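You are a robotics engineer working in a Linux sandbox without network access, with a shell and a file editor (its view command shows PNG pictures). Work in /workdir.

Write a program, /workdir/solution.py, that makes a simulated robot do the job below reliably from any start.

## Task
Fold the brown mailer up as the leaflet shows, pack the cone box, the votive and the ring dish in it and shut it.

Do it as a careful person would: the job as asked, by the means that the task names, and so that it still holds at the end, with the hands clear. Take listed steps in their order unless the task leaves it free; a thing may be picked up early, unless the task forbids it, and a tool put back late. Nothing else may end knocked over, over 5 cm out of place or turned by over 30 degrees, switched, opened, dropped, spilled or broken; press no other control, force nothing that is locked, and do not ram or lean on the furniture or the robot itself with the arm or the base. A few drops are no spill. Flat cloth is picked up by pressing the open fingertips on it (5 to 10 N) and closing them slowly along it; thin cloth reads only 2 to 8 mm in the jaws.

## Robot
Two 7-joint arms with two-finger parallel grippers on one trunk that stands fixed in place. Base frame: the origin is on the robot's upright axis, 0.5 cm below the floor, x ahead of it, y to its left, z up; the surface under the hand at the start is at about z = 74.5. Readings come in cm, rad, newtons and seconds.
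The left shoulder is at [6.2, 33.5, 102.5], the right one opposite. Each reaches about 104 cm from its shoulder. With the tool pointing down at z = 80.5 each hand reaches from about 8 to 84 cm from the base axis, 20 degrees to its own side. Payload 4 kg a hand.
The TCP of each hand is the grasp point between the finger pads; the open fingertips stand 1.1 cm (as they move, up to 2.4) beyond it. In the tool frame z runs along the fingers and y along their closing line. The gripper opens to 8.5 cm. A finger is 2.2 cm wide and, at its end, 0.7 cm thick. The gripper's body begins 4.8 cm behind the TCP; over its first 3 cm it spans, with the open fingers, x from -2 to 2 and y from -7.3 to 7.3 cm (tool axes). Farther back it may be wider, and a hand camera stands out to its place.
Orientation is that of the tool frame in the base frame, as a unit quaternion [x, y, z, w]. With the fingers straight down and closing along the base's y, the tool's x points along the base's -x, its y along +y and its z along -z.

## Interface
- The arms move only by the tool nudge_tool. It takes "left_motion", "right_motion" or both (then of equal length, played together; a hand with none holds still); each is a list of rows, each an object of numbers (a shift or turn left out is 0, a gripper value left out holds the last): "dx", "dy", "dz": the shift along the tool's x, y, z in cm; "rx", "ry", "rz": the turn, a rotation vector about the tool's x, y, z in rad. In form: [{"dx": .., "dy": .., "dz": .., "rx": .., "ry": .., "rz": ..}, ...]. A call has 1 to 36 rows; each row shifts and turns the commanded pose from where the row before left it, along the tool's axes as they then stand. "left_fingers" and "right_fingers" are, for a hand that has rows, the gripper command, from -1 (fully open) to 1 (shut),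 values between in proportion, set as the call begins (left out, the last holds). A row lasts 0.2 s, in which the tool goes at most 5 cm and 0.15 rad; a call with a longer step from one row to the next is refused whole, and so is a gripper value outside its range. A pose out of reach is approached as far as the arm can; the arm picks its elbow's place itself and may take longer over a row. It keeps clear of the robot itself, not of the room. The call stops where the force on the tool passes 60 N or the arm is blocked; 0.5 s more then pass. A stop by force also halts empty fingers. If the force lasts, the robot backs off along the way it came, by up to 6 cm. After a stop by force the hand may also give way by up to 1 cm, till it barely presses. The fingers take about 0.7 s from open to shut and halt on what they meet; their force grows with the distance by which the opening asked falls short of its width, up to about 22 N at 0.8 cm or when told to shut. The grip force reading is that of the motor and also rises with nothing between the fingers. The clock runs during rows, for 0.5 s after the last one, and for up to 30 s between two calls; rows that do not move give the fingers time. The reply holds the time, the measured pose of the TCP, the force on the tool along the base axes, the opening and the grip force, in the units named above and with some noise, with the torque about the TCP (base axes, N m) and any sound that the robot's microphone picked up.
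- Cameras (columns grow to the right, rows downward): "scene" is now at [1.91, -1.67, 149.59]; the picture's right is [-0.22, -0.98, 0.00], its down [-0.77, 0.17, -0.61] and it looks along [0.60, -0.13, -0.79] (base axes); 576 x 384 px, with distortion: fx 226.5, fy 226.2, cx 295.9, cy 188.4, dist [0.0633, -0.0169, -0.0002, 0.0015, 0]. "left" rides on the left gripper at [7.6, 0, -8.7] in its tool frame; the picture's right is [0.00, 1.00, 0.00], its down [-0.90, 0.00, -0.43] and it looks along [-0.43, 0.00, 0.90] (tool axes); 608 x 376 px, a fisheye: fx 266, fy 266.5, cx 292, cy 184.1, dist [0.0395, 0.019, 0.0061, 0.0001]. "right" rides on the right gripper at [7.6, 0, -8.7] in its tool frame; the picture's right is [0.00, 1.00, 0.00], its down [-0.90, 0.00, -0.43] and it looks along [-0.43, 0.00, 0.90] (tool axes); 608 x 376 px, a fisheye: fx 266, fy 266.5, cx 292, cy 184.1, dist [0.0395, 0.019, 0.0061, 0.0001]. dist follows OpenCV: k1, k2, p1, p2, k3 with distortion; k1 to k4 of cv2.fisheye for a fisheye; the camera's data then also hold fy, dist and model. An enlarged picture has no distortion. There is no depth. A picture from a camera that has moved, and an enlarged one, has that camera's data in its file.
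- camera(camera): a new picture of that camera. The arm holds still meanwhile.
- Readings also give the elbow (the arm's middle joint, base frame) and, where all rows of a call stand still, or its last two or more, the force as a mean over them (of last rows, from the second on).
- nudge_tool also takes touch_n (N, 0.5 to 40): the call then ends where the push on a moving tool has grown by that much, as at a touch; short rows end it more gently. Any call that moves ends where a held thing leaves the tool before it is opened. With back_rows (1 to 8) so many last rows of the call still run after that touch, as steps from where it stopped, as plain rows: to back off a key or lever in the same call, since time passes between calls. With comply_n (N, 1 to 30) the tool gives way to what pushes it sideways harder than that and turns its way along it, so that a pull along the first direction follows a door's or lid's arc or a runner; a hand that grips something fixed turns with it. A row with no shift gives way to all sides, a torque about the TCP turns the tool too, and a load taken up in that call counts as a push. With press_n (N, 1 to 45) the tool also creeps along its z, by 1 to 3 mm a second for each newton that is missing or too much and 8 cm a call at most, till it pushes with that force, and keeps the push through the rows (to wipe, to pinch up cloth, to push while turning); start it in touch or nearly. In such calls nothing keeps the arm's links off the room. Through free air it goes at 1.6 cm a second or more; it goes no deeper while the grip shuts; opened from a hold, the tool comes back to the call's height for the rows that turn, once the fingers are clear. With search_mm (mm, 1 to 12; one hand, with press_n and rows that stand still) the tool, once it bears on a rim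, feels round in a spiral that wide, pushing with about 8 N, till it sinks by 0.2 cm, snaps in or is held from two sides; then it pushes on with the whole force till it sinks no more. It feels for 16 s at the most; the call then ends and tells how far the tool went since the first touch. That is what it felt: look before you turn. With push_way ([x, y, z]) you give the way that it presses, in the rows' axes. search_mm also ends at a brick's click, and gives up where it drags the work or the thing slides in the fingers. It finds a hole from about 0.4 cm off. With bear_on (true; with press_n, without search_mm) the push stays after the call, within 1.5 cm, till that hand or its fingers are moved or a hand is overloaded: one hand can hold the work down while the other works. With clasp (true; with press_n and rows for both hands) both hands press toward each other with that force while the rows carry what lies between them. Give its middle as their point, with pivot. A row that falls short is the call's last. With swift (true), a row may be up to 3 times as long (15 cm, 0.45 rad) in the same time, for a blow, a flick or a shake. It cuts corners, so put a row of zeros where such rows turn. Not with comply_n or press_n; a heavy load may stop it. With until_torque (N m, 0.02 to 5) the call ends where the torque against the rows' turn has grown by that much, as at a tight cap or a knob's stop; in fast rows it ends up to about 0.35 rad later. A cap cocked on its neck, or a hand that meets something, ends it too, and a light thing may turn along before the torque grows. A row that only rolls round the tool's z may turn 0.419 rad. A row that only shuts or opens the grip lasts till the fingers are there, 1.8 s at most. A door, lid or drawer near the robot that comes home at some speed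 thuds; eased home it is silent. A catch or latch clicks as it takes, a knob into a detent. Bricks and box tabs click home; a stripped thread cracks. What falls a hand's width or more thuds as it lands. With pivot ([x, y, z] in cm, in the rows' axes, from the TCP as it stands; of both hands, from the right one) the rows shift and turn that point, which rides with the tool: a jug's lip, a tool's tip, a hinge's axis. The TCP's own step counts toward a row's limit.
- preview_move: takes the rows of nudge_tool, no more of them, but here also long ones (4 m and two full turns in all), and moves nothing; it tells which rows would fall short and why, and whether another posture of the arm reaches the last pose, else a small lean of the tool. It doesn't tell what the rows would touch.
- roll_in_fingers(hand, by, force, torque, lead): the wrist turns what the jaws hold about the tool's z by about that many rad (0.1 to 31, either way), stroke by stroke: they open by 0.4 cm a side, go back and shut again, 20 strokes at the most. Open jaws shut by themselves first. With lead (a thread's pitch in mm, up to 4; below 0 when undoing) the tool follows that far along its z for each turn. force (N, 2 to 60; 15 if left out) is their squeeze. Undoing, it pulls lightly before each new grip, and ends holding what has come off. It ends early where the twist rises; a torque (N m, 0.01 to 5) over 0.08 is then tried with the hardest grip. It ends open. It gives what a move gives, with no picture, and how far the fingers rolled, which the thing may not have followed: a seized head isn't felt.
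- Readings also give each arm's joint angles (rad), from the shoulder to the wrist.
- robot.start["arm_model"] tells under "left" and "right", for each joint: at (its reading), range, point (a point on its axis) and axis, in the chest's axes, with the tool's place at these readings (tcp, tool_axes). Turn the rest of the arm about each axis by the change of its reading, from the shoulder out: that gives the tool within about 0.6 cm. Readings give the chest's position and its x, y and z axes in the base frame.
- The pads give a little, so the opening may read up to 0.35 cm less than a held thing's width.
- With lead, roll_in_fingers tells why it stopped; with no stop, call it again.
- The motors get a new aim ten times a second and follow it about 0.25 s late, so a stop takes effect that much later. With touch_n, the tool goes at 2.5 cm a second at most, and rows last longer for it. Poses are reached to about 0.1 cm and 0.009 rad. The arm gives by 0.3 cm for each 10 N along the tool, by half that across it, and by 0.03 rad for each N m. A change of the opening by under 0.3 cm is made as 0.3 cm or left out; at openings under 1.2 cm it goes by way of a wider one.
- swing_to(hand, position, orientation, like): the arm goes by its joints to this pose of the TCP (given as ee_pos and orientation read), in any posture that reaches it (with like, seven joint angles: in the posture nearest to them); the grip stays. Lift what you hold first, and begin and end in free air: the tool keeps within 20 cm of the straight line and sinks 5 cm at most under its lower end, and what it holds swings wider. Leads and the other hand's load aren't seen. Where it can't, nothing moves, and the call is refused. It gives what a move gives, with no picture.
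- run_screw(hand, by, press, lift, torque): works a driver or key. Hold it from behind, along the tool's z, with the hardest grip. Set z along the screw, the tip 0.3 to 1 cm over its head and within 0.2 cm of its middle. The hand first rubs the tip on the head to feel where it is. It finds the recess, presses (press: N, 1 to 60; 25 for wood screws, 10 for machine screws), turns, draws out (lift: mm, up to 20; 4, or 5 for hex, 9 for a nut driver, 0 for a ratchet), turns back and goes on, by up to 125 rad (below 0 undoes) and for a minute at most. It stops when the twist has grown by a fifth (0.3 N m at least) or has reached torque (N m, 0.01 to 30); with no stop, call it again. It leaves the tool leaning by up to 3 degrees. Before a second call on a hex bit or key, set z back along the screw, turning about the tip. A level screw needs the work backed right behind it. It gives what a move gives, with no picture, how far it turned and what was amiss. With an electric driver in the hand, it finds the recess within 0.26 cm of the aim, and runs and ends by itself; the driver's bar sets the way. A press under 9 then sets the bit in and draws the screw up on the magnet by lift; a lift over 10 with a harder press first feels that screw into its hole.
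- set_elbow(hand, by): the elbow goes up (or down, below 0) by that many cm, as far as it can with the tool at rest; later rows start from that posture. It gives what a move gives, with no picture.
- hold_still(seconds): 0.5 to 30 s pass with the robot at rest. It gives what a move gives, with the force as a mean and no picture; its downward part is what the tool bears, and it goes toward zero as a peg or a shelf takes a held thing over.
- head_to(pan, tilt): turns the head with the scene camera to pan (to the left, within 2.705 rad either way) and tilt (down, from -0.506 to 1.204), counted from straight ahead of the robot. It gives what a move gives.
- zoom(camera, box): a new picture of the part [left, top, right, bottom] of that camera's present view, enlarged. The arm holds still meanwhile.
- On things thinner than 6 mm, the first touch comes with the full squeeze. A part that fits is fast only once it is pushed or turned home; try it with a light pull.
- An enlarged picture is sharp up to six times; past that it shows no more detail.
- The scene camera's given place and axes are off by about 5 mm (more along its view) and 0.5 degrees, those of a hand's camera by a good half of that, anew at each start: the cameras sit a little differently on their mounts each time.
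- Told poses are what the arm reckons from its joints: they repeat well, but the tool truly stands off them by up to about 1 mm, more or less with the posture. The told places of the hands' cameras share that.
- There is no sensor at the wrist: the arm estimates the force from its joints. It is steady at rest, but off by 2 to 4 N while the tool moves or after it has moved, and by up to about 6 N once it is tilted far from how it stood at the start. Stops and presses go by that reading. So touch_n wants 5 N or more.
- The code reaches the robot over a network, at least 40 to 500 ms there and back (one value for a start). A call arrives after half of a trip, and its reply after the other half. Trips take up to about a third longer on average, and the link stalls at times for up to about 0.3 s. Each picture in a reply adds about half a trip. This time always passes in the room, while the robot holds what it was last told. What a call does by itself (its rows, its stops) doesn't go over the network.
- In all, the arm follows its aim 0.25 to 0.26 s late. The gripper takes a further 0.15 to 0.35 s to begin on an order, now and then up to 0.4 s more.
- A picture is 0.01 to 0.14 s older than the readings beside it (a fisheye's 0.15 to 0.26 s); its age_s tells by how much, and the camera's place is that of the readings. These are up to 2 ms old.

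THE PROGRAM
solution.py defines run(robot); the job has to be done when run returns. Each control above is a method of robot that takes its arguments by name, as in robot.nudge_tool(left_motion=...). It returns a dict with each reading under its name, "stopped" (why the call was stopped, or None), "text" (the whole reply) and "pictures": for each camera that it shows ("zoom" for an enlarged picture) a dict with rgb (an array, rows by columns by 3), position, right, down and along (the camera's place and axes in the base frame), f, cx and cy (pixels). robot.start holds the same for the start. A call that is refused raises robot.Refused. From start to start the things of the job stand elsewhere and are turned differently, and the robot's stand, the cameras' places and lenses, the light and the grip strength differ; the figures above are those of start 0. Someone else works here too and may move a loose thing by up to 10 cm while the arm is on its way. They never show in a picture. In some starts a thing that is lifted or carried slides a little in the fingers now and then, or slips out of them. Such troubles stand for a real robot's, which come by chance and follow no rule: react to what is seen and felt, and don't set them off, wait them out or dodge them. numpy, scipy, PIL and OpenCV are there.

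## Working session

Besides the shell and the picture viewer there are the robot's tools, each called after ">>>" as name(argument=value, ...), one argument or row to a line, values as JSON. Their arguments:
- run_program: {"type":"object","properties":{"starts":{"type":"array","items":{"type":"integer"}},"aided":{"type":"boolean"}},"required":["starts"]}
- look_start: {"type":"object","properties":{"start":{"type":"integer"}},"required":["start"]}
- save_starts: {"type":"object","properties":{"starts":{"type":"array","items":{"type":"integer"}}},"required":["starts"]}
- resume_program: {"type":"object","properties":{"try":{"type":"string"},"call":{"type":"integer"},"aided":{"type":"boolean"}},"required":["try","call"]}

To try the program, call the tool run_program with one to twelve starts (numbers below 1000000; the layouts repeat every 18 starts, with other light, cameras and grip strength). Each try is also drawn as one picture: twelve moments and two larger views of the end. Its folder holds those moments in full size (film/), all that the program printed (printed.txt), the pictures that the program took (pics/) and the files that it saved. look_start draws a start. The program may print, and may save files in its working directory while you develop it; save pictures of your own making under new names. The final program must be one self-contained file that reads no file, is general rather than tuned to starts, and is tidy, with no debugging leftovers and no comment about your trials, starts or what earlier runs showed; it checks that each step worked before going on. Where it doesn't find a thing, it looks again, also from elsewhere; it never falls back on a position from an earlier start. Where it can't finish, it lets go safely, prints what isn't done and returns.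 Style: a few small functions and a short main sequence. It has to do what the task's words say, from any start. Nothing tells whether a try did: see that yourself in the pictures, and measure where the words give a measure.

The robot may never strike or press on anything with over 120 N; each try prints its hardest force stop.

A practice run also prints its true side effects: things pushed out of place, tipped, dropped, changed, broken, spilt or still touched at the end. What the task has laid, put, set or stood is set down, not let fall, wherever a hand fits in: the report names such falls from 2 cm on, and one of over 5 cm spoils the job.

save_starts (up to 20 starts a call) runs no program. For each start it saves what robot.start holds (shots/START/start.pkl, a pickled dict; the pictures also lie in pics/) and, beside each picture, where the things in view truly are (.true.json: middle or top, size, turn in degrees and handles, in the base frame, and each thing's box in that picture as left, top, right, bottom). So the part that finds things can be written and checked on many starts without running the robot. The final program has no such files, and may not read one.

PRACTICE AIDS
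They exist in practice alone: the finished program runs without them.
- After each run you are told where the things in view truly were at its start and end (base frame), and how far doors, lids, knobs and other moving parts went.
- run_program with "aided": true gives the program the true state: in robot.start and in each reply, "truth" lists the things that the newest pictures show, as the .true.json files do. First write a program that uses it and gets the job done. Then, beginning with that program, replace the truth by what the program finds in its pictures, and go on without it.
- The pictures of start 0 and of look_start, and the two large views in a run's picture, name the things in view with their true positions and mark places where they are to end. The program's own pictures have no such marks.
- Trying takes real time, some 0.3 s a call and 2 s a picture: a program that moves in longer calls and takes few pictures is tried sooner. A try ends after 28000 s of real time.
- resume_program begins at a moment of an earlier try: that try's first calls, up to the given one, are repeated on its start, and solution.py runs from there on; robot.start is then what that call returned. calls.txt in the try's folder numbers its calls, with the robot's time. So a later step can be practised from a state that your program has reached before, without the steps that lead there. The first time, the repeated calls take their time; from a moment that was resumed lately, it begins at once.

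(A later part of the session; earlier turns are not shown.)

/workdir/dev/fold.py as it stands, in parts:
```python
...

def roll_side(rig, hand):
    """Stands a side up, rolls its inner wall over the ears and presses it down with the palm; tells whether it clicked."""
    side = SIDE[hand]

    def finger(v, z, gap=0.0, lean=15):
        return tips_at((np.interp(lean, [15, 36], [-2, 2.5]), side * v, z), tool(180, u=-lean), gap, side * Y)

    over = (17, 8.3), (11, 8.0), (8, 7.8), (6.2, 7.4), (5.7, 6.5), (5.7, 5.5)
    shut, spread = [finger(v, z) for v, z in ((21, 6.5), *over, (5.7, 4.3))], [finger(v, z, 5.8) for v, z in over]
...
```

```bash
cd /workdir; cat dev/see.py; cat dev/spy.py; cat dev/b dev/s dev/k dev/l; cat dev/t7.py; cat dev/ed.py
```

```text
# ---------------------------------------------------------------- seeing

CAMERAS = "left", "right", "scene"
CARD, TEAL, PURPLE, YELLOW = (0.35, -0.15), (-0.35, 0.12), (0.29, 0.36), (0.38, -0.54)


def mirrored(*half):
    return np.array([(u, -v) for u, v in half] + list(half[::-1]))


def regular(corners, radius):
    angles = np.arange(corners) * 2 * np.pi / corners
    return radius * np.c_[np.cos(angles), np.sin(angles)]


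Shape = namedtuple("Shape", "name outline height tint symmetry")
BLANK = Shape("flat mailer", mirrored(
    (-12.3, 1), (-12.3, 9.2), (-12, 12.4), (-10.6, 14.85), (-6.4, 14.85), (-6.4, 15.7), (-5.97, 15.7), (-5.68, 22.2),
    (5.68, 22.2), (5.97, 15.7), (6.4, 15.7), (6.4, 14.85), (10.6, 14.85), (12, 12.4), (12.35, 8.5), (13.2, 10.3),
    (14.8, 11.9), (17.6, 13.6), (21.75, 13.6), (23.65, 8.5), (24.3, 7.95), (28.6, 7.95), (29.8, 6.8)), 0.3, CARD, 360)
RIGHT_SIDE = Shape("right side", BLANK.outline[4:12], 0.3, CARD, 360)
BOX = Shape("mailer", mirrored((-6.35, 9.73), (6.35, 9.73)), 6.4, CARD, 180)
CONE_BOX = Shape("cone box", mirrored((-2, 3.5), (2, 3.5)), 2.0, TEAL, 180)
VOTIVE = Shape("votive", regular(24, 2.7), 2.2, PURPLE, 30)
RING_DISH = Shape("ring dish", regular(6, 3.1), 1.8, YELLOW, 60)


class View:
    """A picture as tints (log red and blue over green, less the table's), and its camera with a corrected mount."""

    def __init__(self, camera, picture, mount):
        self.camera, self.picture, self.mount = camera, picture, mount
        logs = np.log(cv2.GaussianBlur(np.float32(picture["rgb"]), (0, 0), 0.9) + 4)
        tints = logs[..., [0, 2]] - logs[..., [1]]
        green = tints[(tints[..., 0] < -0.04) & (tints[..., 1] < 0)]
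        self.tints = tints - np.median(green if len(green) else tints[0], 0)

    def place(self):
        axes = np.array([self.picture[key] for key in ("right", "down", "along")]).T
        return self.picture["position"] + axes @ self.mount[:3], axes @ Rotation.from_rotvec(self.mount[3:]).as_matrix()

    def pixels(self, points):
        lens, (position, axes) = self.picture, self.place()
        seen = (points - position) @ axes
        flat = seen[..., :2] / np.maximum(seen[..., 2:], 1e-3)
        radius, k = np.linalg.norm(flat, axis=-1, keepdims=True) + 1e-9, np.r_[lens.get("dist", ()), np.zeros(4)]
        if lens.get("model") == "fisheye":
            flat = flat * np.arctan(radius) / radius * np.polyval([*k[3::-1], 1], np.arctan(radius) ** 2)
        else:
            flat = flat * np.polyval([*k[1::-1], 1], np.minimum(radius, 1.6) ** 2)
        return flat * (lens["f"], lens.get("fy", lens["f"])) + (lens["cx"], lens["cy"])

    def shows(self, points, tint):
        """Per point: near 1 where the picture has this tint, near -1 where it shows the table, else 0."""
        where = np.moveaxis(self.pixels(points), -1, 0)[::-1]
        red, blue = (ndimage.map_coordinates(self.tints[..., i], where, order=1, cval=9) for i in (0, 1))
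        size = np.hypot(*tint)
        along, off = (red * tint[0] + blue * tint[1]) / size, (red * tint[1] - blue * tint[0]) / size
        return np.clip(4 * along / size - 2, -1, 1) * ((np.abs(off) < 0.11) & (along > -0.14) & (along < 2.5 * size))


def placed(outline, pose):
    return pose[0] + np.c_[outline, np.zeros(len(outline))] @ pose[1].T


def grid(cell, z):
    """Points all over the area that the arms reach."""
    x, y = np.mgrid[5:115:cell, -80:80:cell]
    return np.dstack([x, y, 0 * x + z])


def search(views, shape, middle, radius=100.0):
    """The rough pose of a thing on the table round a point, and how well it matches there."""
    cell, lettering = (1.0, 1) if shape is BLANK else (0.45, 5)
    points = grid(cell, middle[2])
    top = sum(ndimage.grey_closing(view.shows(points + 0.7 * shape.height * Z, shape.tint), lettering) for view in views)
    half, found = int(np.linalg.norm(shape.outline, axis=1).max() / cell) + 6, []
    for yaw in range(-shape.symmetry // 2, shape.symmetry // 2, 3):
        corners = placed(shape.outline / cell, (half, turn(Z, yaw)))[:, 1::-1]
        inside = cv2.fillPoly(np.zeros((2 * half + 1,) * 2, np.float32), [np.int32(corners.round())], 1)
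        around = cv2.dilate(inside, np.ones((11, 11))) - cv2.dilate(inside, np.ones((3, 3)))
        within, without = (cv2.filter2D(np.float32(top.clip(-1, 1)), -1, mask / mask.sum()) for mask in (inside, around))
        match = within * (1 - without) / 2 * (np.linalg.norm(points - middle, axis=2) < radius)
        found.append((match.max(), match.argmax(), yaw))
    score, index, yaw = max(found)
    return (points.reshape(-1, 3)[index], turn(Z, yaw)), score


def edges(view, shape, pose, span):
    """Points of a thing's outline that the view shows against the table, the way that they are off, and how far."""
    corners = placed(shape.outline, pose)
    sides = [(a, b - a, int(np.linalg.norm(b - a) / 0.4)) for a, b in zip(corners, np.roll(corners, -1, 0))]
    points = np.array([a + (i + 0.5) / count * side for a, side, count in sides for i in range(count)])
    along = np.array([side / np.linalg.norm(side) for _, side, count in sides for _ in range(count)])
    out, eye = np.cross(along, Z), view.place()[0]
    points[np.sum((points - eye) * out, 1) > 0, 2] += shape.height
    steps = np.arange(-span - 0.5, span + 0.5, 0.04)
    profiles = view.shows(points[:, None] + steps[:, None] * out[:, None], shape.tint)
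    contrast = ndimage.correlate1d(profiles, np.sign(np.arange(12, -13, -1)) / 24, mode="constant")
    normals = np.cross(points - eye, along)
    normals /= np.linalg.norm(normals, axis=1, keepdims=True)
    clear = contrast.max(1) > 0.6
    return points[clear], normals[clear], (steps[contrast.argmax(1)] * np.sum(normals * out, 1))[clear]


class Eyes:
    """The three cameras."""

    def __init__(self, robot):
        self.robot, self.mounts = robot, np.zeros((3, 6))
        self.first = [self.view(camera, robot.start["pictures"][camera]) for camera in CAMERAS]

    def view(self, camera, picture):
        return View(camera, picture, self.mounts[CAMERAS.index(camera)])

    def look(self, *cameras):
        return [self.view(camera, self.robot.camera(camera=camera)["pictures"][camera]) for camera in cameras or CAMERAS]

    def fit(self, views, shape, pose, mounts=False):
        """Refines a pose by the outline, on request also the cameras' mounts; counts the points that agree."""
        doubt = np.r_[10, 10, 1, mounts * np.kron([1, 1, 2], [0.25] * 3 + [0.004] * 3)]
        for span in (2, 1.2, 0.6, 0.6):
            lines, offs = [], []
            for view in views:
                (points, normals, off), (eye, axes) = edges(view, shape, pose, span), view.place()
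                by_mount = np.kron(np.array(CAMERAS) == view.camera, np.c_[normals @ axes, np.cross(points - eye, normals) @ axes])
                lines += [np.c_[normals[:, :2], np.cross(points - pose[0], normals)[:, 2], -by_mount] * doubt]
                offs += [off]
            lines, offs, step = np.vstack(lines), np.concatenate(offs), np.zeros(len(doubt))
            for scale in np.geomspace(span, 0.12, 6):
                weighted = lines.T / (1 + ((offs - lines @ step) / scale) ** 2)
                step = np.linalg.solve(weighted @ lines + 0.3 * np.eye(len(doubt)), weighted @ offs)
            change = step * doubt
            pose = pose[0] + vec(*change[:2], 0), turn(Z, np.degrees(change[2])) @ pose[1]
            self.mounts += change[3:].reshape(3, 6)
        return pose, np.sum(np.abs(offs - lines @ step) < 0.15)

    def best_fit(self, views, shape, guesses):
        return max((self.fit(views, shape, guess) for guess in guesses), key=lambda fit: fit[1])[0]


def bare(views, points):
    """Per point: whether any view shows the bare table there."""
    return np.min([view.shows(points, CARD) for view in views], 0) < -0.9


def find_wall(views, table):
    """The room's wall as normal and offset: it runs along the table's right edge."""
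    points = grid(0.5, table)
    green, found = points[ndimage.binary_opening(bare(views, points), iterations=6)], []
    for yaw in range(-45, 46):
        distance = green @ turn(Z, yaw)[:, 1]
        found.append((np.sum(np.exp((distance.min() - distance) / 1.5)), yaw, distance.min()))
    _, yaw, offset = max(found)
    return turn(Z, yaw)[:, 1], offset - 1
ARM_MODEL={'left': {'at': [0.35064, 0.42167, -0.35605, 1.3467, 0.14504, 1.39871, 2.43945], 'range': [[-3.05433, 3.05433], [-2.19911, 2.19911], [-3.05433, 3.05433], [0.03491, 2.53073], [-3.05433, 3.05433], [-2.04204, 2.04204], [-3.05433, 3.05433]], 'point': [[6.0, 33.0, -12.84], [6.18, 33.5, 0.0], [14.49, 31.15, 19.2], [22.18, 27.7, 38.48], [37.45, 13.93, 35.0], [45.41, 7.17, 33.19], [45.39, 7.15, 16.44]], 'axis': [[0.0, 0.0, -1.0], [0.3435, 0.9391, 0.0], [0.3844, -0.1406, 0.9124], [0.6207, 0.771, -0.1427], [0.7517, -0.6369, -0.1712], [0.6464, 0.763, -0.0003], [-0.0003, -0.0002, -1.0]], 'slides': [False, False, False, False, False, False, False], 'tcp': [45.39, 7.15, 2.24], 'tool_axes': [[-1.0, 0.0007, 0.0003], [0.0007, 1.0, -0.0002], [-0.0003, -0.0002, -1.0]]}, 'right': {'at': [0.63862, 0.41801, 1.27444, 1.50325, -0.39811, 1.51599, -2.50961], 'range': [[-3.05433, 3.05433], [-2.19911, 2.19911], [-3.05433, 3.05433], [0.03491, 2.53073], [-3.05433, 3.05433], [-2.04204, 2.04204], [-3.05433, 3.05433]], 'point': [[6.0, -33.0, -12.84], [6.32, -33.43, 0.0], [13.56, -28.85, 19.23], [20.75, -23.28, 38.2], [37.86, -35.12, 36.77], [46.39, -41.37, 36.17], [46.37, -41.35, 19.43]], 'axis': [[0.0, 0.0, 1.0], [-0.5961, 0.8029, 0.0], [-0.326, -0.242, -0.9139], [0.5277, 0.7555, -0.3883], [-0.8046, 0.5911, 0.0567], [0.592, 0.8059, -0.0013], [0.0023, 0.0, 1.0]], 'slides': [False, False, False, False, False, False, False], 'tcp': [46.33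, -41.35, 5.22], 'tool_axes': [[-1.0, 0.0016, 0.0023], [0.0016, 1.0, 0.0], [-0.0023, 0.0, -1.0]]}}
import sys, time, traceback, json
np.set_printoptions(precision=2, suppress=True, linewidth=200)
LOG = open('log.txt', 'w'); JL = open('joints.txt', 'w')
def log(*a): print(*a, file=LOG, flush=True)
def f1(v, n=1): return ','.join(f'{x:.{n}f}'.replace('-0.0','0.0') if n==1 else f'{x:.{n}f}' for x in v)
class Spy:
    def __init__(s, robot, n=0):
        s._r = robot; s.start = dict(robot.start); s.start.setdefault('arm_model', ARM_MODEL); s.Refused = robot.Refused; s.n = n; s.rig = None
        s.T = {t['name']: t for t in s.start.get('truth') or []}; s.shown = {}; s.at = {}; s.scene = s.start['pictures'].get('scene')
        if 'left_ee_pos' not in s.start: s.start.update(s.hold_still(seconds=0.5))
    def __getattr__(s, name):
        def call(**k):
            fr = [f for f in traceback.extract_stack() if f.name not in ('call','move','move_both','touch','shift','grip','bear','wait','swing','rise','reach','<lambda>')][-1]
            try: r = getattr(s._r, name)(**k)
            except s.Refused as e:
                log('REFUSED', name, fr.name, str(e)[:300]); raise
            s.n += 1
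            now = {t['name']: t for t in r.get('truth') or []}; s.T.update(now)
            if 'left_ee_pos' in r and s.rig:
                g = s.rig; old = g.state; g.state = r
                hs = [h for h in SIDE if h + '_motion' in k or k.get('hand') == h] or list(SIDE)
                A = {''.join(w[0] for w in n[13:].split()): round(t['now']) for n, t in sorted(now.items()) if 'now' in t}
                m = now.get('brown mailer')
                if m: A['M'] = f1(np.round(g.axes.T @ (np.array(m['centre']) - g.origin) * 4) / 4) + f"y{round(m['yaw'] + 90 - np.degrees(np.arctan2(g.axes[1,0], g.axes[0,0])))}t{m['tilt']}"
                for nm in ('votive', 'ring dish', 'cone box'):
                    if nm in now and np.linalg.norm(np.array(now[nm]['centre']) - s.at.setdefault(nm, np.array(now[nm]['centre']))) > 0.5: s.at[nm] = np.array(now[nm]['centre']); A[nm[:4]] = f1(g.axes.T @ (s.at[nm] - g.origin)) + f"t{now[nm].get('tilt')}"
                ch = {a: b for a, b in A.items() if s.shown.get(a, 0) != b}; s.shown.update(A)
                tag = {'nudge_tool': 'T' if 'touch_n' in k else 'P' if 'press_n' in k else 'G' if any(h + '_fingers' in k for h in SIDE) else '', 'swing_to': 'S', 'hold_still': 'W'}.get(name, name)
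                log(f"{s.n} {fr.name} {tag}", *[f"{h[0]}[{f1(g.tip(h))}]w{g.gap(h):.2f}/{r[h+'_grasp_force']:.0f} F[{f1(g.force(h),0)}]" for h in hs], *[f'{a}={b}' for a, b in ch.items()])
                print(s.n, fr.name, tag, *[f"{h[0]} {f1(r[h+'_joint angles'],2)} e {f1(r[h+'_elbow'],0)}" for h in SIDE], file=JL, flush=True)
                g.state = old
                extra = [l for l in r['text'].split('\n') if not l.startswith(('time_s', 'left_', 'right_', 'chest', 'head', 'left joints', 'right joints', 'truth', 'stops so far', 'hardest press')) and 'changed by as much' not in l and 'mean' not in l]
                if extra: log('   !', ' | '.join(extra)[:220])
            return r
        return call
def true_frame(g):
    T = g.robot.T; m = T['brown mailer']; c = np.array(m['centre'], float); a = m['yaw'] + 90
    g.origin = vec(c[0], c[1], T['votive']['foot_top_z'][0] if not g.origin[2] else g.origin[2]); g.axes = turn(Z, a)
def begin(robot, n=0):
    spy = Spy(robot, n); g = Rig(spy); spy.rig = g
    if spy.T: true_frame(g)
    return g
def shot(g, at=(0, 0, 3), half=20):
    s = g.robot
    if s.scene is None: s.scene = s.camera(camera='scene')['pictures']['scene']
    c = s.scene; d = g.origin + g.axes @ np.array(at, float) - c['position']; zc = d @ c['along']
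    x, y, w = c['cx'] + c['f'] * (d @ c['right']) / zc, c['cy'] + c['f'] * (d @ c['down']) / zc, c['f'] * half / zc
    s.zoom(camera='scene', box=[int(x - w), int(y - w / 1.5), int(x + w), int(y + w / 1.5)])
_run, _init = run, Rig.__init__
def _i(s, robot):
    _init(s, robot); robot.rig = s
    if robot.T and N0 == 0: s.true = vec(*robot.T['brown mailer']['centre']), turn(Z, robot.T['brown mailer']['yaw'] + 90)
Rig.__init__ = _i
def _t(s, text): Exception.__init__(s, text); log('Trouble:', text, '/'.join(f.name for f in traceback.extract_stack()[-6:-1]))
Trouble.__init__ = _t
def run(robot):
    g = begin(robot, N0)
    try: trial(g)
    except Exception: log('Error', traceback.format_exc()[-700:])
#!/bin/bash
# b trial [first call number]
cd /workdir; { cat dev/core.py dev/see.py dev/fold.py dev/pack.py dev/main.py dev/spy.py dev/$1.py 2>/dev/null; echo; echo "N0=${2:-0}"; } > solution.py; python3 -m py_compile solution.py
#!/bin/bash
# short summary of a run
/workdir/dev/l "$@" | grep -E 'runs/|  check|slide by|heard|Trouble:|Error|REFUSED|close look|END' | sed 's/.*runs\//\n/; s/fold_//; s/check //; s/  */ /g; s/\[ /[/g; s/ 0\. *\]/]/; s/! heard://; s/-1\.00/ok/; s/close look.*/pick/; s/\(slide by [^]]*\]\).*/\1/; s/click, click/CC/' | grep -v -E ' ok$' | tr '\n' ';' | sed 's/;;/\n/g'; echo
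#!/bin/bash
/workdir/dev/l "$@" | grep -E '=|^ |Trouble|REF|Error|runs/' | grep -v -E '^ +(File|~|\^|try:|raise)' | cut -c1-210
#!/bin/bash
# l [run[_start]]
if [ -z "$1" ]; then n=$(ls /workdir/runs | cut -d_ -f1 | sort -n | tail -1); else n=$(printf %03d $((10#$1))); fi
for d in /workdir/runs/${n}_start${2:-*}; do echo $d; cat $d/log.txt; done

def trial(g):
    _run(g.robot)
    log('END', *[f'{a}={b}' for a, b in g.robot.shown.items()])
def sub(f,a,b,n=1):
    f='/workdir/dev/'+f+'.py'; s=open(f).read(); assert a in s,(f,a); open(f,'w').write(s.replace(a,b) if n==0 else s.replace(a,b,n))
def fn(f,name,new):
    """replace a top-level function"""
    import re
    f='/workdir/dev/'+f+'.py'; s=open(f).read(); m=re.search(r'^def %s\(.*?(?=^\S|\Z)'%name,s,re.S|re.M); assert m,name
    tail='\n\n\n' if m.end()<len(s) else '\n'
    open(f,'w').write(s[:m.start()]+(new.strip('\n')+tail if new.strip() else '')+s[m.end():])
def meth(f,name,new):
    import re
    f='/workdir/dev/'+f+'.py'; s=open(f).read(); m=re.search(r'^    def %s\(.*?(?=\n+    def |\n+\S|\n*\Z)'%name,s,re.S|re.M); assert m,name
    open(f,'w').write(s[:m.start()]+new.strip('\n')+s[m.end():])
```

```bash
cd /workdir; for s in 47 39; do dev/l 73 $s | grep -A70 -m1 tip_lid | cut -c1-170 | grep -v room | head -48; done; tail -45 runs/073_start47/calls.txt | cut -c1-100 | head -30; cat runs/073_start47/printed.txt | tail -30 | cut -c1-400
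```

```text
489 tip_lid G l[0.3,21.9,23.5]w1.60/0 F[-0,-1,1] M=0.2,0.0,0.2y0t0
490 tip_lid S l[3.3,10.9,22.5]w1.60/0 F[-1,1,0]
491 tip_lid S l[6.3,0.0,21.4]w1.60/0 F[-1,-0,0]
492 tip_lid  l[6.3,0.0,19.6]w1.60/0 F[-1,-1,1]
493 tip_lid  l[-3.6,0.0,12.1]w1.63/0 F[-1,-2,4] l=56 tf=99
494 tip_lid W l[-3.6,0.0,12.1]w1.63/1 F[-1,-1,4] r[-0.1,-17.1,23.5]w0.00/27 F[1,0,-1] l=57
495 tip_lid G l[-3.5,0.2,13.3]w8.51/0 F[-0,-1,1] bw=91 l=37 tf=95
496 shut_lid  l[-3.5,0.2,22.9]w8.51/0 F[-1,-1,0] l=33
497 shut_lid S l[-0.8,0.0,22.7]w8.51/0 F[-2,-1,1]
498 shut_lid  l[-0.8,0.0,13.0]w8.51/0 F[-0,-1,1]
499 shut_lid  l[0.0,0.2,11.6]w8.51/0 F[-1,-0,1] l=32 tf=102
500 shut_lid G l[0.0,0.1,11.1]w7.07/1 F[-0,-0,1] l=31 tf=109
501 shut_lid  l[-1.1,0.1,10.2]w6.91/2 F[-0,-0,4] l=45 tf=110
502 shut_lid G l[-1.1,0.1,10.0]w6.40/1 F[0,-1,4] l=48 tf=115 M=0.0,0.0,0.2y0t0
503 shut_lid  l[-1.6,0.1,9.3]w6.37/1 F[0,-0,6] l=57 tf=112
504 shut_lid G l[-1.7,0.1,9.3]w6.40/2 F[-0,-0,6]
505 shut_lid  l[-2.1,0.1,8.4]w6.40/2 F[-1,1,6] l=67 tf=110
506 shut_lid G l[-2.1,0.1,8.4]w6.37/2 F[-1,1,5] l=68
507 shut_lid  l[-2.5,0.0,7.9]w6.43/3 F[1,0,4] l=73 tf=107
508 shut_lid G l[-2.5,0.0,8.2]w7.28/0 F[-1,-0,2] l=69 tf=103
509 shut_lid  l[-2.9,0.1,7.5]w7.33/2 F[1,-1,4] l=78 tf=100
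510 shut_lid G l[-3.1,0.1,7.6]w7.95/1 F[1,-1,2] l=77
511 shut_lid  l[-3.3,0.1,7.2]w8.00/2 F[2,-0,3] l=81 tf=97 M=-0.2,0.0,0.2y1t0
512 shut_lid G l[-3.4,0.1,7.3]w8.48/0 F[-2,-0,1] l=80 tf=98
513 shut_lid  l[-7.0,0.1,6.8]w8.51/1 F[1,-1,1] l=86 tf=95 M=-3.5,0.0,0.2y3t0 voti=-1.1,4.4,1.4t0 ring=-0.6,-4.3,1.2t0 cone=-6.7,0.0,1.3t0
514 shut_lid  l[-6.9,0.2,6.6]w8.56/2 F[-1,-1,5] fw=89 l=88
515 shut_lid  l[-6.9,0.1,6.2]w8.56/2 F[-0,-0,7] l=91 tf=93
516 shut_lid  l[-6.7,0.1,6.2]w8.64/4 F[1,-0,9]
517 shut_lid  l[-6.5,0.1,6.1]w8.64/3 F[2,0,14]
518 shut_lid  l[-6.4,0.1,6.0]w8.64/2 F[3,0,17]
519 shut_lid  l[-6.2,0.0,5.8]w8.56/0 F[4,2,23]
520 shut_lid  l[-6.0,0.0,5.7]w8.51/0 F[5,4,27]
521 shut_lid  l[-5.9,0.0,5.7]w8.51/0 F[6,5,31]
522 shut_lid W l[-5.9,0.0,5.7]w8.51/0 F[6,5,31] r[-0.1,-17.1,23.6]w0.00/27 F[1,-1,-1]
523 park  l[-5.9,0.2,22.8]w8.48/0 F[0,-2,-1] l=65 tf=103 M=-4.0,0.2,0.2y4t0 voti=-1.7,4.6,1.4t0 ring=-1.2,-4.1,1.2t0 cone=-7.4,0.1,1.3t0
524 park G l[-5.8,0.0,21.5]w0.00/25 F[-0,-2,-0]
525 park S l[-2.9,11.0,22.4]w0.00/25 F[-2,-1,0]
526 park S l[0.0,21.9,23.4]w0.00/25 F[-1,-1,0]
527 park  l[0.0,22.1,23.6]w0.00/25 F[-1,-1,-0]
  check shut_lid 0.00
END bw=91 lbe=90 liw=86 llw=94 low=90 lwt=94 l=65 riw=94 tf=103 M=-4.0,0.2,0.2y4t0 lfe=90 rwt=85 rfe=90 row=90 rbe=90 fw=89 rlw=91 ring=-1.2,-4.1,1.2t0 voti=-1.7,4.6,1.4t
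499 tip_lid G l[-0.2,22.1,23.5]w1.60/0 F[-1,-1,1] M=0.0,0.2,0.2y0t0
500 tip_lid S l[3.0,11.1,22.4]w1.60/0 F[-0,0,0]
501 tip_lid S l[6.3,0.1,21.4]w1.60/0 F[-0,-1,1]
502 tip_lid  l[6.3,-0.1,19.5]w1.60/0 F[-1,-1,-0]
503 tip_lid  l[-3.5,-0.3,11.9]w1.68/1 F[-0,-1,3] l=58 tf=103 M=0.2,0.2,0.2y0t0
504 tip_lid W l[-3.5,-0.2,12.0]w1.64/1 F[-1,-0,3] r[0.4,-21.8,23.5]w0.00/28 F[2,0,0] l=57
505 tip_lid G l[-3.4,0.0,13.2]w8.48/0 F[0,0,1] l=38 tf=95
506 shut_lid  l[-3.4,-0.1,22.8]w8.48/0 F[-1,0,1] l=33
507 shut_lid S l[-0.8,0.0,22.8]w8.48/0 F[-1,-1,0] bw=91
508 shut_lid  l[-0.9,0.0,12.9]w8.48/0 F[-0,-1,0]
509 shut_lid  l[-0.1,0.0,11.5]w8.48/0 F[-1,-0,2] l=32 tf=100
510 shut_lid G l[0.0,0.0,11.1]w7.09/2 F[0,-0,3] l=31 rlw=93 tf=109
511 shut_lid  l[-1.2,0.0,10.1]w7.05/2 F[0,-1,4] l=47 M=0.0,0.2,0.2y0t0
512 shut_lid G l[-1.2,0.0,10.0]w6.53/1 F[-1,-0,3] l=48 tf=115 M=-0.2,0.2,0.2y0t0
513 shut_lid  l[-1.6,0.0,9.3]w6.53/2 F[2,-2,5] l=56 tf=112
514 shut_lid G l[-1.6,0.0,9.3]w6.53/2 F[2,-2,5]
515 shut_lid  l[-2.1,0.0,8.4]w6.47/2 F[0,0,5] l=68 tf=110
516 shut_lid G l[-2.1,0.0,8.3]w6.47/2 F[0,0,5]
517 shut_lid  l[-2.4,-0.1,7.9]w6.57/4 F[1,-1,5] l=73 tf=108
518 shut_lid G l[-2.4,-0.1,8.3]w7.20/1 F[0,-2,3] l=68 tf=103
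519 shut_lid  l[-2.9,0.0,7.4]w7.24/2 F[2,0,4] l=79 tf=99
520 shut_lid G l[-3.1,0.0,7.5]w7.96/0 F[1,-1,3] l=78 tf=100 M=-0.5,0.2,0.2y0t0
521 shut_lid  l[-3.3,0.0,7.2]w8.00/2 F[2,0,5] l=82 tf=97 ring=2.1,-4.3,1.3t0
522 shut_lid G l[-3.5,-0.1,7.2]w8.52/0 F[1,-1,3] l=81
523 shut_lid  l[-7.0,0.0,6.7]w8.52/1 F[2,-2,2] fw=89 l=88 tf=95 M=-3.2,0.2,0.2y2t0 voti=-0.6,4.4,1.5t0 ring=-0.4,-4.2,1.3t0 cone=-6.2,0.1,1.4t0
524 shut_lid  l[-7.0,0.0,6.4]w8.52/2 F[0,-1,4] l=91 tf=94
525 shut_lid  l[-6.8,0.0,6.3]w8.61/3 F[2,0,8]
526 shut_lid  l[-6.6,0.0,6.2]w8.64/4 F[2,1,11]
527 shut_lid  l[-6.5,0.0,6.1]w8.64/4 F[2,3,16]
528 shut_lid  l[-6.4,0.0,6.0]w8.64/3 F[3,2,20]
529 shut_lid  l[-6.1,-0.1,5.9]w8.55/0 F[4,4,24]
530 shut_lid  l[-6.0,-0.1,5.8]w8.55/0 F[5,5,27] tf=95
531 shut_lid  l[-5.7,-0.1,5.7]w8.48/0 F[7,4,30]
532 shut_lid W l[-5.7,-0.1,5.6]w8.48/0 F[7,4,30] r[0.4,-21.8,23.5]w0.00/27 F[2,0,0]
533 park  l[-5.8,0.0,22.7]w8.48/0 F[-0,-0,0] M=-3.8,0.2,0.2y2t0 voti=-1.2,4.5,1.5t0 ring=-1.0,-4.2,1.3t0 cone=-6.8,0.2,1.4t0
534 park G l[-5.7,-0.2,21.5]w0.00/27 F[-1,-1,0]
535 park S l[-2.9,10.9,22.5]w0.00/26 F[-0,-1,0]
536 park S l[0.0,22.0,23.5]w0.00/27 F[-0,-1,1]
537 park  l[0.0,22.0,23.5]w0.00/26 F[-0,-1,1]
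  check shut_lid 0.00
END lbe=90 liw=86 low=90 lwt=93 riw=90 rwt=90 M=-3.8,0.2,0.2y2t0 lfe=90 row=90 rfe=90 bw=91 fw=89 l=91 llw=92 rbe=90 rlw=93 tf=95 ring=-1.0,-4.2,1.3t0 voti=-1.2,4.5,1.5t0
484 1212.0 s swing_to
485 1213.1 s nudge_tool
486 1213.4 s camera
487 1213.8 s camera
488 1214.1 s camera
489 1215.7 s nudge_tool
490 1221.9 s swing_to
491 1227.8 s swing_to
492 1229.0 s nudge_tool
493 1236.5 s nudge_tool
494 1242.3 s hold_still
495 1244.4 s nudge_tool
496 1245.8 s nudge_tool
497 1247.2 s swing_to
498 1248.7 s nudge_tool
499 1250.5 s nudge_tool
500 1251.8 s nudge_tool
501 1253.8 s nudge_tool
502 1255.7 s nudge_tool
503 1257.0 s nudge_tool
504 1258.0 s nudge_tool
505 1259.3 s nudge_tool
506 1260.3 s nudge_tool
507 1261.5 s nudge_tool
508 1263.2 s nudge_tool
509 1264.3 s nudge_tool
510 1265.7 s nudge_tool
511 1266.9 s nudge_tool
512 1268.2 s nudge_tool
513 1271.2 s nudge_tool
The mailer is folded, packed and shut.
```

```bash
cd /workdir; for s in 36 37 39 42 43 44 47 48 52; do echo -n "$s: "; dev/l 73 $s | grep -B1 -i 'click' | grep -v '^--' | sed 's/roll_side//; s/ *! heard//' | cut -c1-90 | tr '\n' ' '; echo; done; dev/l 73 48 | grep -E 'roll_side|!|Troub' | tail -62 | cut -c1-150 | sed 's/roll_side//' | head -45
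```

```text
36: 257   r[2.6,-8.8,1.3]w0.92/18 F[-12,6,50] riw=100 rwt=81 M=0.0,0.5,0.2y-1t0 : click, click 309   l[2.7,9.6,1.3]w0.99/12 F[-7,11,37] liw=100 lwt=80 : click, click 
37: 253   r[2.5,-9.0,1.3]w0.96/28 F[-11,1,38] riw=93 rwt=88 M=0.0,0.2,0.2y-1t0 : click, click 300   l[2.6,9.5,2.0]w0.96/21 F[-11,10,24] liw=101 lwt=80 : click, click 
39: 247   r[2.5,-9.0,1.3]w0.96/10 F[-3,5,34] riw=98 rwt=82 : click, click 297   l[2.7,9.5,1.6]w0.96/12 F[-5,4,15] liw=100 lwt=81 : click, click 
42: 238   r[2.6,-8.7,1.3]w0.96/8 F[-8,5,34] riw=94 rwt=86 M=0.0,0.2,0.2y1t0 : click, click 313   l[2.6,8.5,2.4]w3.28/1 F[-3,3,3] bw=88 lwt=80 M=0.0,0.2,0.2y-1t0 : click, click 373   l[-2.1,9.2,8.0]w2.96/0 F[-0,-0,-1] Trouble: the left side's tabs did not click home run/trial/run/fold_sides/lock_side 
43: 254   r[2.6,-8.9,1.4]w0.92/20 F[-9,6,48] riw=100 rwt=81 : click, click 310  G l[2.7,9.6,1.3]w1.04/29 F[-10,17,45] liw=99 lwt=81 M=0.2,0.5,0.2y-2t0 : click, click 386   l[-2.0,9.2,8.0]w3.04/0 F[0,2,-1] M=0.0,0.5,0.2y0t0 Trouble: the left side's tabs did not click home run/trial/run/fold_sides/lock_side 
44: 269  W l[2.0,8.6,0.6]w0.29/34 F[-4,0,30] r[2.6,-9.1,1.3]w0.96/27 F[-7,-2,52] riw=93 rwt=87 : click, click 343   r[-2.1,-9.0,8.2]w3.00/0 F[1,-1,1] Trouble: the right side's tabs did not click home run/trial/run/fold_sides/lock_side 
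47: 254   r[2.6,-9.0,1.3]w0.91/23 F[-14,4,53] riw=100 rwt=81 : click, click 300   l[2.5,9.4,2.3]w0.96/19 F[-8,-5,23] liw=100 lwt=80 : click, click 
48: 254   r[2.5,-9.0,1.3]w0.96/6 F[-5,5,35] riw=100 rwt=80 : click, click 
52: 246   r[2.5,-9.0,1.4]w0.92/12 F[-8,6,39] riw=100 rwt=80 : click, click 293   l[2.5,9.5,2.1]w0.95/19 F[-10,11,22] liw=101 lwt=80 : click, click 
259   r[2.5,-9.1,1.2]w0.93/21 F[2,2,3]
260  G r[2.5,-9.2,1.3]w3.04/0 F[1,0,5] rwt=92
261   r[-2.0,-9.3,8.0]w3.04/0 F[-1,-0,2]
278   l[0.1,8.4,26.0]w3.01/0 F[0,0,1]
279  G l[0.1,8.4,26.0]w0.00/17 F[0,0,1]
280  S l[-0.8,12.7,26.3]w0.00/17 F[-1,-1,0]
281  S l[-1.5,16.8,26.6]w0.00/17 F[-1,-1,0] lbe=91
282  S l[-2.1,21.0,27.0]w0.00/17 F[-1,-1,-1]
283   l[-2.0,21.1,6.6]w0.00/17 F[-1,0,-1]
284   l[-1.9,5.7,4.4]w0.00/17 F[-1,-1,3] lfe=90 liw=49 low=90 lwt=80 riw=90 M=0.0,0.2,0.2y-1t0
285  W l[-1.9,5.8,4.4]w0.00/17 F[-1,-1,3] r[-2.0,-9.0,0.6]w0.93/21 F[-4,-2,30] liw=47 low=89 lwt=83
286   l[-1.8,20.0,7.9]w0.00/17 F[-1,0,0] lfe=87 liw=26 low=51 lwt=47 M=0.0,0.2,0.2y0t0
287  G l[-1.9,20.0,8.4]w5.80/0 F[-1,-0,1]
288   l[-1.9,8.6,5.6]w5.83/0 F[1,-1,2] lbe=89 lfe=89 liw=37 low=88 lwt=74
289   l[-1.9,7.8,5.5]w5.83/0 F[1,1,1] liw=36 low=89 lwt=73
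290  G l[-1.9,7.8,5.3]w4.87/1 F[-1,1,2] liw=39 low=88 lwt=75
291   l[-1.9,7.6,3.9]w4.87/2 F[-1,1,4] lbe=90 lfe=90 liw=41 low=90 lwt=84
292  G l[-1.9,7.8,3.7]w4.37/5 F[-1,5,5] liw=44 lwt=86
293   l[-0.9,8.0,2.7]w4.15/1 F[-1,-0,0] low=89 lwt=96 M=0.0,0.2,0.2y-1t0
   ! stopped in row 2 (left hand): the held thing left the tool; the commanded pose is now the measured one
294   l[-1.0,8.0,2.7]w4.15/1 F[1,0,1]
295  G l[-0.9,8.3,2.7]w3.41/5 F[-1,4,4] liw=49 low=90 lwt=98
296   l[1.9,8.3,2.3]w3.19/1 F[0,0,0] liw=54 lwt=99 M=0.2,0.2,0.2y-2t0
   ! stopped in row 5 (left hand): the held thing left the tool; the commanded pose is now the measured one
297   l[2.4,8.5,2.4]w3.25/2 F[-3,1,1] liw=55 M=0.0,0.2,0.2y-1t0
298  G l[2.5,8.7,2.3]w2.64/8 F[-3,4,2] liw=61 lwt=98
299   l[2.5,8.7,2.3]w2.60/7 F[-3,-1,7]
300  G l[2.4,8.7,2.3]w2.51/17 F[-4,0,8] liw=66 lwt=94
301   l[2.5,8.8,2.3]w2.36/17 F[-4,-2,13] liw=72 lwt=90
302  G l[2.5,8.8,2.4]w2.36/18 F[-4,-2,12]
303   l[2.5,8.8,2.3]w2.36/18 F[-6,-0,18] liw=74 lwt=89
304   l[2.5,8.8,2.4]w2.33/17 F[-7,0,23] lwt=88
305   l[2.5,8.8,2.3]w2.33/17 F[-9,1,28] liw=76
306   l[2.5,8.8,2.2]w2.36/17 F[-10,3,31] liw=77 lwt=86
307   l[2.6,8.8,2.1]w2.36/18 F[-9,4,33] liw=78
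308   l[2.6,8.8,1.9]w2.39/18 F[-8,4,35] lwt=85
309   l[2.6,8.8,1.7]w2.45/19 F[-8,5,37] liw=79
310   l[2.7,8.8,1.6]w2.45/20 F[-7,6,39] lbe=92 lfe=92 liw=80 lwt=84
311   l[2.7,8.8,1.4]w2.39/18 F[-8,5,42] lbe=93 lfe=93 liw=83 lwt=82
312   l[2.7,8.8,1.4]w2.36/18 F[-9,7,48] liw=84
313   l[2.7,8.8,1.3]w2.36/18 F[-9,8,53] lwt=81
314  G l[2.7,8.8,1.3]w2.36/18 F[-11,8,50] lbe=92
315  W l[2.7,8.8,1.3]w2.36/18 F[-11,7,52] r[-2.1,-9.0,0.6]w0.96/20 F[-2,-3,31] liw=85 rwt=90
316   l[2.6,8.9,1.3]w2.23/16 F[-1,0,2] lbe=91 lfe=90 liw=87 lwt=80
317  G l[2.7,9.0,1.4]w2.94/0 F[-0,1,4] lbe=90 liw=88 low=89
```

```bash
cd /workdir; dev/l 73 48 | grep -E 'roll_side' | head -30 | tail -25 | cut -c1-110 | sed 's/roll_side//; s/M=.*//'; echo; dev/l 73 52 | grep -E 'roll_side' | grep ' l\[' | tail -27 | head -22| cut -c1-110 | sed 's/roll_side//; s/M=.*//'
```

```text
230   r[-1.9,-5.5,4.5]w0.00/17 F[-1,0,4] rbe=92 rfe=94 riw=71 row=90 rwt=62
231  W l[2.1,8.7,0.5]w0.31/16 F[3,5,29] r[-1.9,-5.6,4.5]w0.00/17 F[-1,0,3] rfe=90 riw=72 row=88 rwt=6
232   r[-1.9,-19.8,7.9]w0.00/17 F[-1,-1,1] riw=40 row=51 rwt=34
233  G r[-1.9,-19.8,8.4]w5.83/0 F[-1,-2,0]
234   r[-1.9,-8.5,5.7]w5.83/0 F[-0,-0,4] riw=60 row=89 rwt=54
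235   r[-1.9,-7.6,5.6]w5.83/0 F[-0,1,2] rfe=89 riw=59 row=88 rwt=53
236  G r[-1.9,-7.6,5.3]w4.87/0 F[-1,2,2] rfe=88 riw=62 row=85 rwt=56
237   r[-1.9,-7.3,3.9]w4.87/1 F[-0,-0,2] rfe=89 riw=68 row=88 rwt=62
238  G r[-1.9,-7.3,3.8]w4.25/3 F[-0,-3,3] rfe=94 riw=73 row=90 rwt=60
239   r[-1.0,-7.7,2.9]w4.12/1 F[-1,1,3] rfe=89 riw=85 row=88 rwt=59
240   r[-1.0,-8.0,2.7]w4.12/1 F[2,3,2] riw=89 rwt=58
241  G r[-0.9,-8.0,2.6]w3.29/2 F[0,3,2] riw=95 row=89 rwt=57
242   r[2.3,-8.5,2.2]w3.29/2 F[-2,2,1] rbe=91 riw=107 rwt=53
243  G r[2.5,-8.4,2.1]w2.33/2 F[-2,2,1] rbe=90 riw=110 rwt=54
244   r[2.4,-8.6,2.0]w2.23/2 F[0,2,0] rfe=90 riw=111 row=90 rwt=56
245   r[2.5,-8.9,1.9]w2.23/1 F[-1,2,3] riw=113 rwt=57
246  G r[2.5,-9.0,1.8]w1.49/0 F[1,2,1] riw=118 rwt=58
247   r[2.5,-9.2,1.6]w1.49/2 F[0,3,5] riw=120 rwt=59
248  G r[2.5,-9.0,1.6]w0.96/6 F[-0,4,6] rwt=60
249   r[2.5,-9.0,1.6]w0.96/6 F[-1,5,10] riw=119 rwt=61
250   r[2.5,-9.0,1.6]w0.96/6 F[-0,5,15] riw=118
251   r[2.5,-9.0,1.5]w0.96/6 F[-1,4,21] riw=116 rwt=64
252   r[2.5,-9.0,1.5]w0.96/6 F[-3,5,25] riw=113 rwt=67
253   r[2.5,-9.1,1.4]w0.96/6 F[-4,5,31] riw=108 rwt=72
254   r[2.5,-9.0,1.3]w0.96/6 F[-5,5,35] riw=100 rwt=80

279   l[-1.9,7.6,4.0]w4.85/1 F[2,4,1] lfe=90 liw=43 low=90 lwt=82
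280  G l[-1.8,8.0,3.9]w3.93/6 F[0,9,5] liw=46 lwt=86 
281   l[-0.9,8.1,2.8]w4.11/0 F[1,1,-1] lbe=89 lfe=89 liw=44 low=88 lwt=97 
282   l[-1.0,8.0,2.8]w4.11/1 F[2,3,-0] lfe=90 low=89
283  G l[-0.9,8.3,2.6]w3.28/4 F[-1,6,0] lbe=91 liw=51 low=90 lwt=98
284   l[1.4,8.4,2.4]w3.16/1 F[-1,-0,1] lbe=90 liw=54 lwt=99 
285   l[2.4,8.5,2.3]w3.16/2 F[-2,1,-1] bw=86 liw=56 
286  G l[2.5,8.7,2.3]w2.52/13 F[-4,7,2] liw=70 lwt=92
287   l[2.4,8.7,2.3]w2.48/11 F[-3,2,6] liw=72 lwt=90
288  G l[2.5,8.9,2.3]w2.16/32 F[-5,5,7] liw=82 lwt=83
289   l[2.4,9.0,2.3]w2.01/27 F[-5,4,10] liw=87 lwt=80
290  G l[2.5,9.5,2.2]w0.95/18 F[-7,8,12] liw=108 lwt=73
291   l[2.5,9.5,2.2]w0.95/18 F[-8,10,16] liw=107
292   l[2.5,9.5,2.1]w0.95/19 F[-9,10,19] liw=102 lwt=79
293   l[2.5,9.5,2.1]w0.95/19 F[-10,11,22] liw=101 lwt=80
294   l[2.6,9.5,1.9]w0.95/19 F[-8,12,24]
295   l[2.6,9.5,1.6]w0.95/19 F[-7,12,25]
296   l[2.7,9.5,1.5]w0.95/18 F[-7,13,28] liw=100
297   l[2.7,9.5,1.4]w0.95/18 F[-7,13,32] liw=99 lwt=81
298   l[2.7,9.5,1.4]w0.95/18 F[-8,14,35] liw=96 lwt=85
299   l[2.7,9.5,1.3]w0.95/18 F[-9,15,40] liw=92 lwt=88
300   l[2.7,9.5,1.3]w0.95/18 F[-9,16,44] liw=90 lwt=90
```

```bash
cd /workdir; for s in 48 52; do for p in l r; do echo -n "$s $p: "; dev/l 73 $s | grep -E " ${p}(iw|ow|wt)=" | awk -v p=$p '{printf "%s", $1; if($2!=last) printf "(%s)", $2; last=$2; for(i=3;i<=NF;i++) if($i ~ "^"p"(iw|ow|wt)=") printf " %s", substr($i,2); printf "; "}' | cut -c1-620; echo; done; done
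```

```text
48 l: 99(pry) iw=48 ow=2 wt=14; 101 iw=23 ow=0 wt=1; 102(crease) iw=34 ow=88 wt=6; 103 ow=87; 104 iw=24 ow=48 wt=1; 118(hold_down) iw=22 ow=39 wt=0; 119 ow=36; 125(let_go) ow=37; 190(draw) ow=38; 222(crease) iw=21; 284(roll_side) iw=49 ow=90 wt=80; 285 iw=47 ow=89 wt=83; 286 iw=26 ow=51 wt=47; 288 iw=37 ow=88 wt=74; 289 iw=36 ow=89 wt=73; 290 iw=39 ow=88 wt=75; 291 iw=41 ow=90 wt=84; 292 iw=44 wt=86; 293 ow=89 wt=96; 295 iw=49 ow=90 wt=98; 296 iw=54 wt=99; 297 iw=55; 298 iw=61 wt=98; 300 iw=66 wt=94; 301 iw=72 wt=90; 303 iw=74 wt=89; 304 wt=88; 305 iw=76; 306 iw=77 wt=86; 307 iw=78; 308 wt=85; 309 iw=79; 310 iw=80 wt=8

48 r: 168(raise_back_wall) ow=1; 197(fold_front_ear) ow=0; 217(pry) iw=48 ow=2 wt=14; 219 iw=23 ow=0 wt=1; 220(crease) iw=34 ow=86 wt=7; 222 iw=24 ow=47 wt=1; 230(roll_side) iw=71 ow=90 wt=62; 231 iw=72 ow=88 wt=63; 232 iw=40 ow=51 wt=34; 234 iw=60 ow=89 wt=54; 235 iw=59 ow=88 wt=53; 236 iw=62 ow=85 wt=56; 237 iw=68 ow=88 wt=62; 238 iw=73 ow=90 wt=60; 239 iw=85 ow=88 wt=59; 240 iw=89 wt=58; 241 iw=95 ow=89 wt=57; 242 iw=107 wt=53; 243 iw=110 wt=54; 244 iw=111 ow=90 wt=56; 245 iw=113 wt=57; 246 iw=118 wt=58; 247 iw=120 wt=59; 248 wt=60; 249 iw=119 wt=61; 250 iw=118; 251 iw=116 wt=64; 252 iw=113 wt=67; 253 iw=108 wt=72; 

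52 l: 99(pry) iw=46 wt=12; 100 iw=47 wt=10; 101 iw=22 wt=0; 102(crease) iw=33 ow=87 wt=6; 104 iw=24 ow=48 wt=1; 118(hold_down) iw=23 ow=45; 119 ow=44; 120 ow=43; 125(pry) ow=42; 140(let_go) ow=41; 179(draw) ow=42; 189(fold_front_ear) iw=22; 266(let_go) ow=32; 271(roll_side) ow=37; 272 iw=50 ow=90 wt=78; 273 iw=48 ow=89 wt=80; 274 iw=26 ow=51 wt=45; 276 iw=38 ow=89 wt=71; 277 ow=90 wt=70; 278 iw=40 ow=88 wt=73; 279 iw=43 ow=90 wt=82; 280 iw=46 wt=86; 281 iw=44 ow=88 wt=97; 282 ow=89; 283 iw=51 ow=90 wt=98; 284 iw=54 wt=99; 285 iw=56; 286 iw=70 wt=92; 287 iw=72 wt=90; 288 iw=82 wt=83; 289 iw=87 wt=80; 290 iw=108 wt=73; 2

52 r: 156(raise_back_wall) ow=1; 188(fold_front_ear) ow=0; 209(pry) iw=49 ow=2 wt=14; 211 iw=24 ow=0 wt=1; 212(crease) iw=39 ow=83 wt=8; 213 ow=84; 214 iw=25 ow=46 wt=1; 222(roll_side) iw=72 ow=90 wt=62; 223 ow=88 wt=64; 224 iw=40 ow=50 wt=34; 226 iw=60 ow=89 wt=55; 227 iw=59 ow=88 wt=54; 228 iw=64 ow=85 wt=55; 229 iw=69 ow=87 wt=63; 230 iw=73 ow=89 wt=62; 231 iw=87 ow=88 wt=60; 232 iw=93 ow=89 wt=59; 233 iw=105 wt=54; 234 iw=111 ow=90 wt=56; 235 iw=112 wt=57; 236 wt=58; 237 iw=117; 238 iw=118 wt=59; 239 iw=120 wt=60; 241 iw=119; 242 iw=118 wt=61; 243 iw=117 wt=63; 244 iw=114 wt=66; 245 iw=109 wt=71; 246 iw=100 wt=80; 
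```

```bash
cd /workdir; for d in runs/0[4-7]*_start*; do [ -f $d/log.txt ] && grep -E 'roll_side W' $d/log.txt | grep -E 'iw=[4-7]|wt=[5-7]|wt=8[0-5]' | grep -E 'w0.00' | sed 's/.*F\[[^]]*\]//; s/M=.*//; s/.[fb]e=[0-9]* //g; s/.ow=[0-9]* //' | tr '\n' '|' | sed "s#^#${d#runs/} #; s/_start/ /"; done | sed 's/|0/\n0/g' | tail -24
```

```text
053 0  liw=33 lwt=7 rwt=93
073 37  riw=68 rwt=65 
073 38  bw=85 fw=80 riw=76 rwt=59
073 39  riw=69 rwt=67| liw=49 lwt=80 
073 42  riw=77 rwt=61| lwt=70 riw=90 
073 43  fw=80 riw=77 rwt=59| lwt=72 rwt=86
073 44  riw=75 rwt=62
073 46  fw=61 riw=42 rwt=37| fw=64 riw=70 rwt=15
073 47  liw=48 lwt=82
073 48  riw=72 rwt=63| liw=47 lwt=83
073 52  rwt=64| liw=48 lwt=80 |
```

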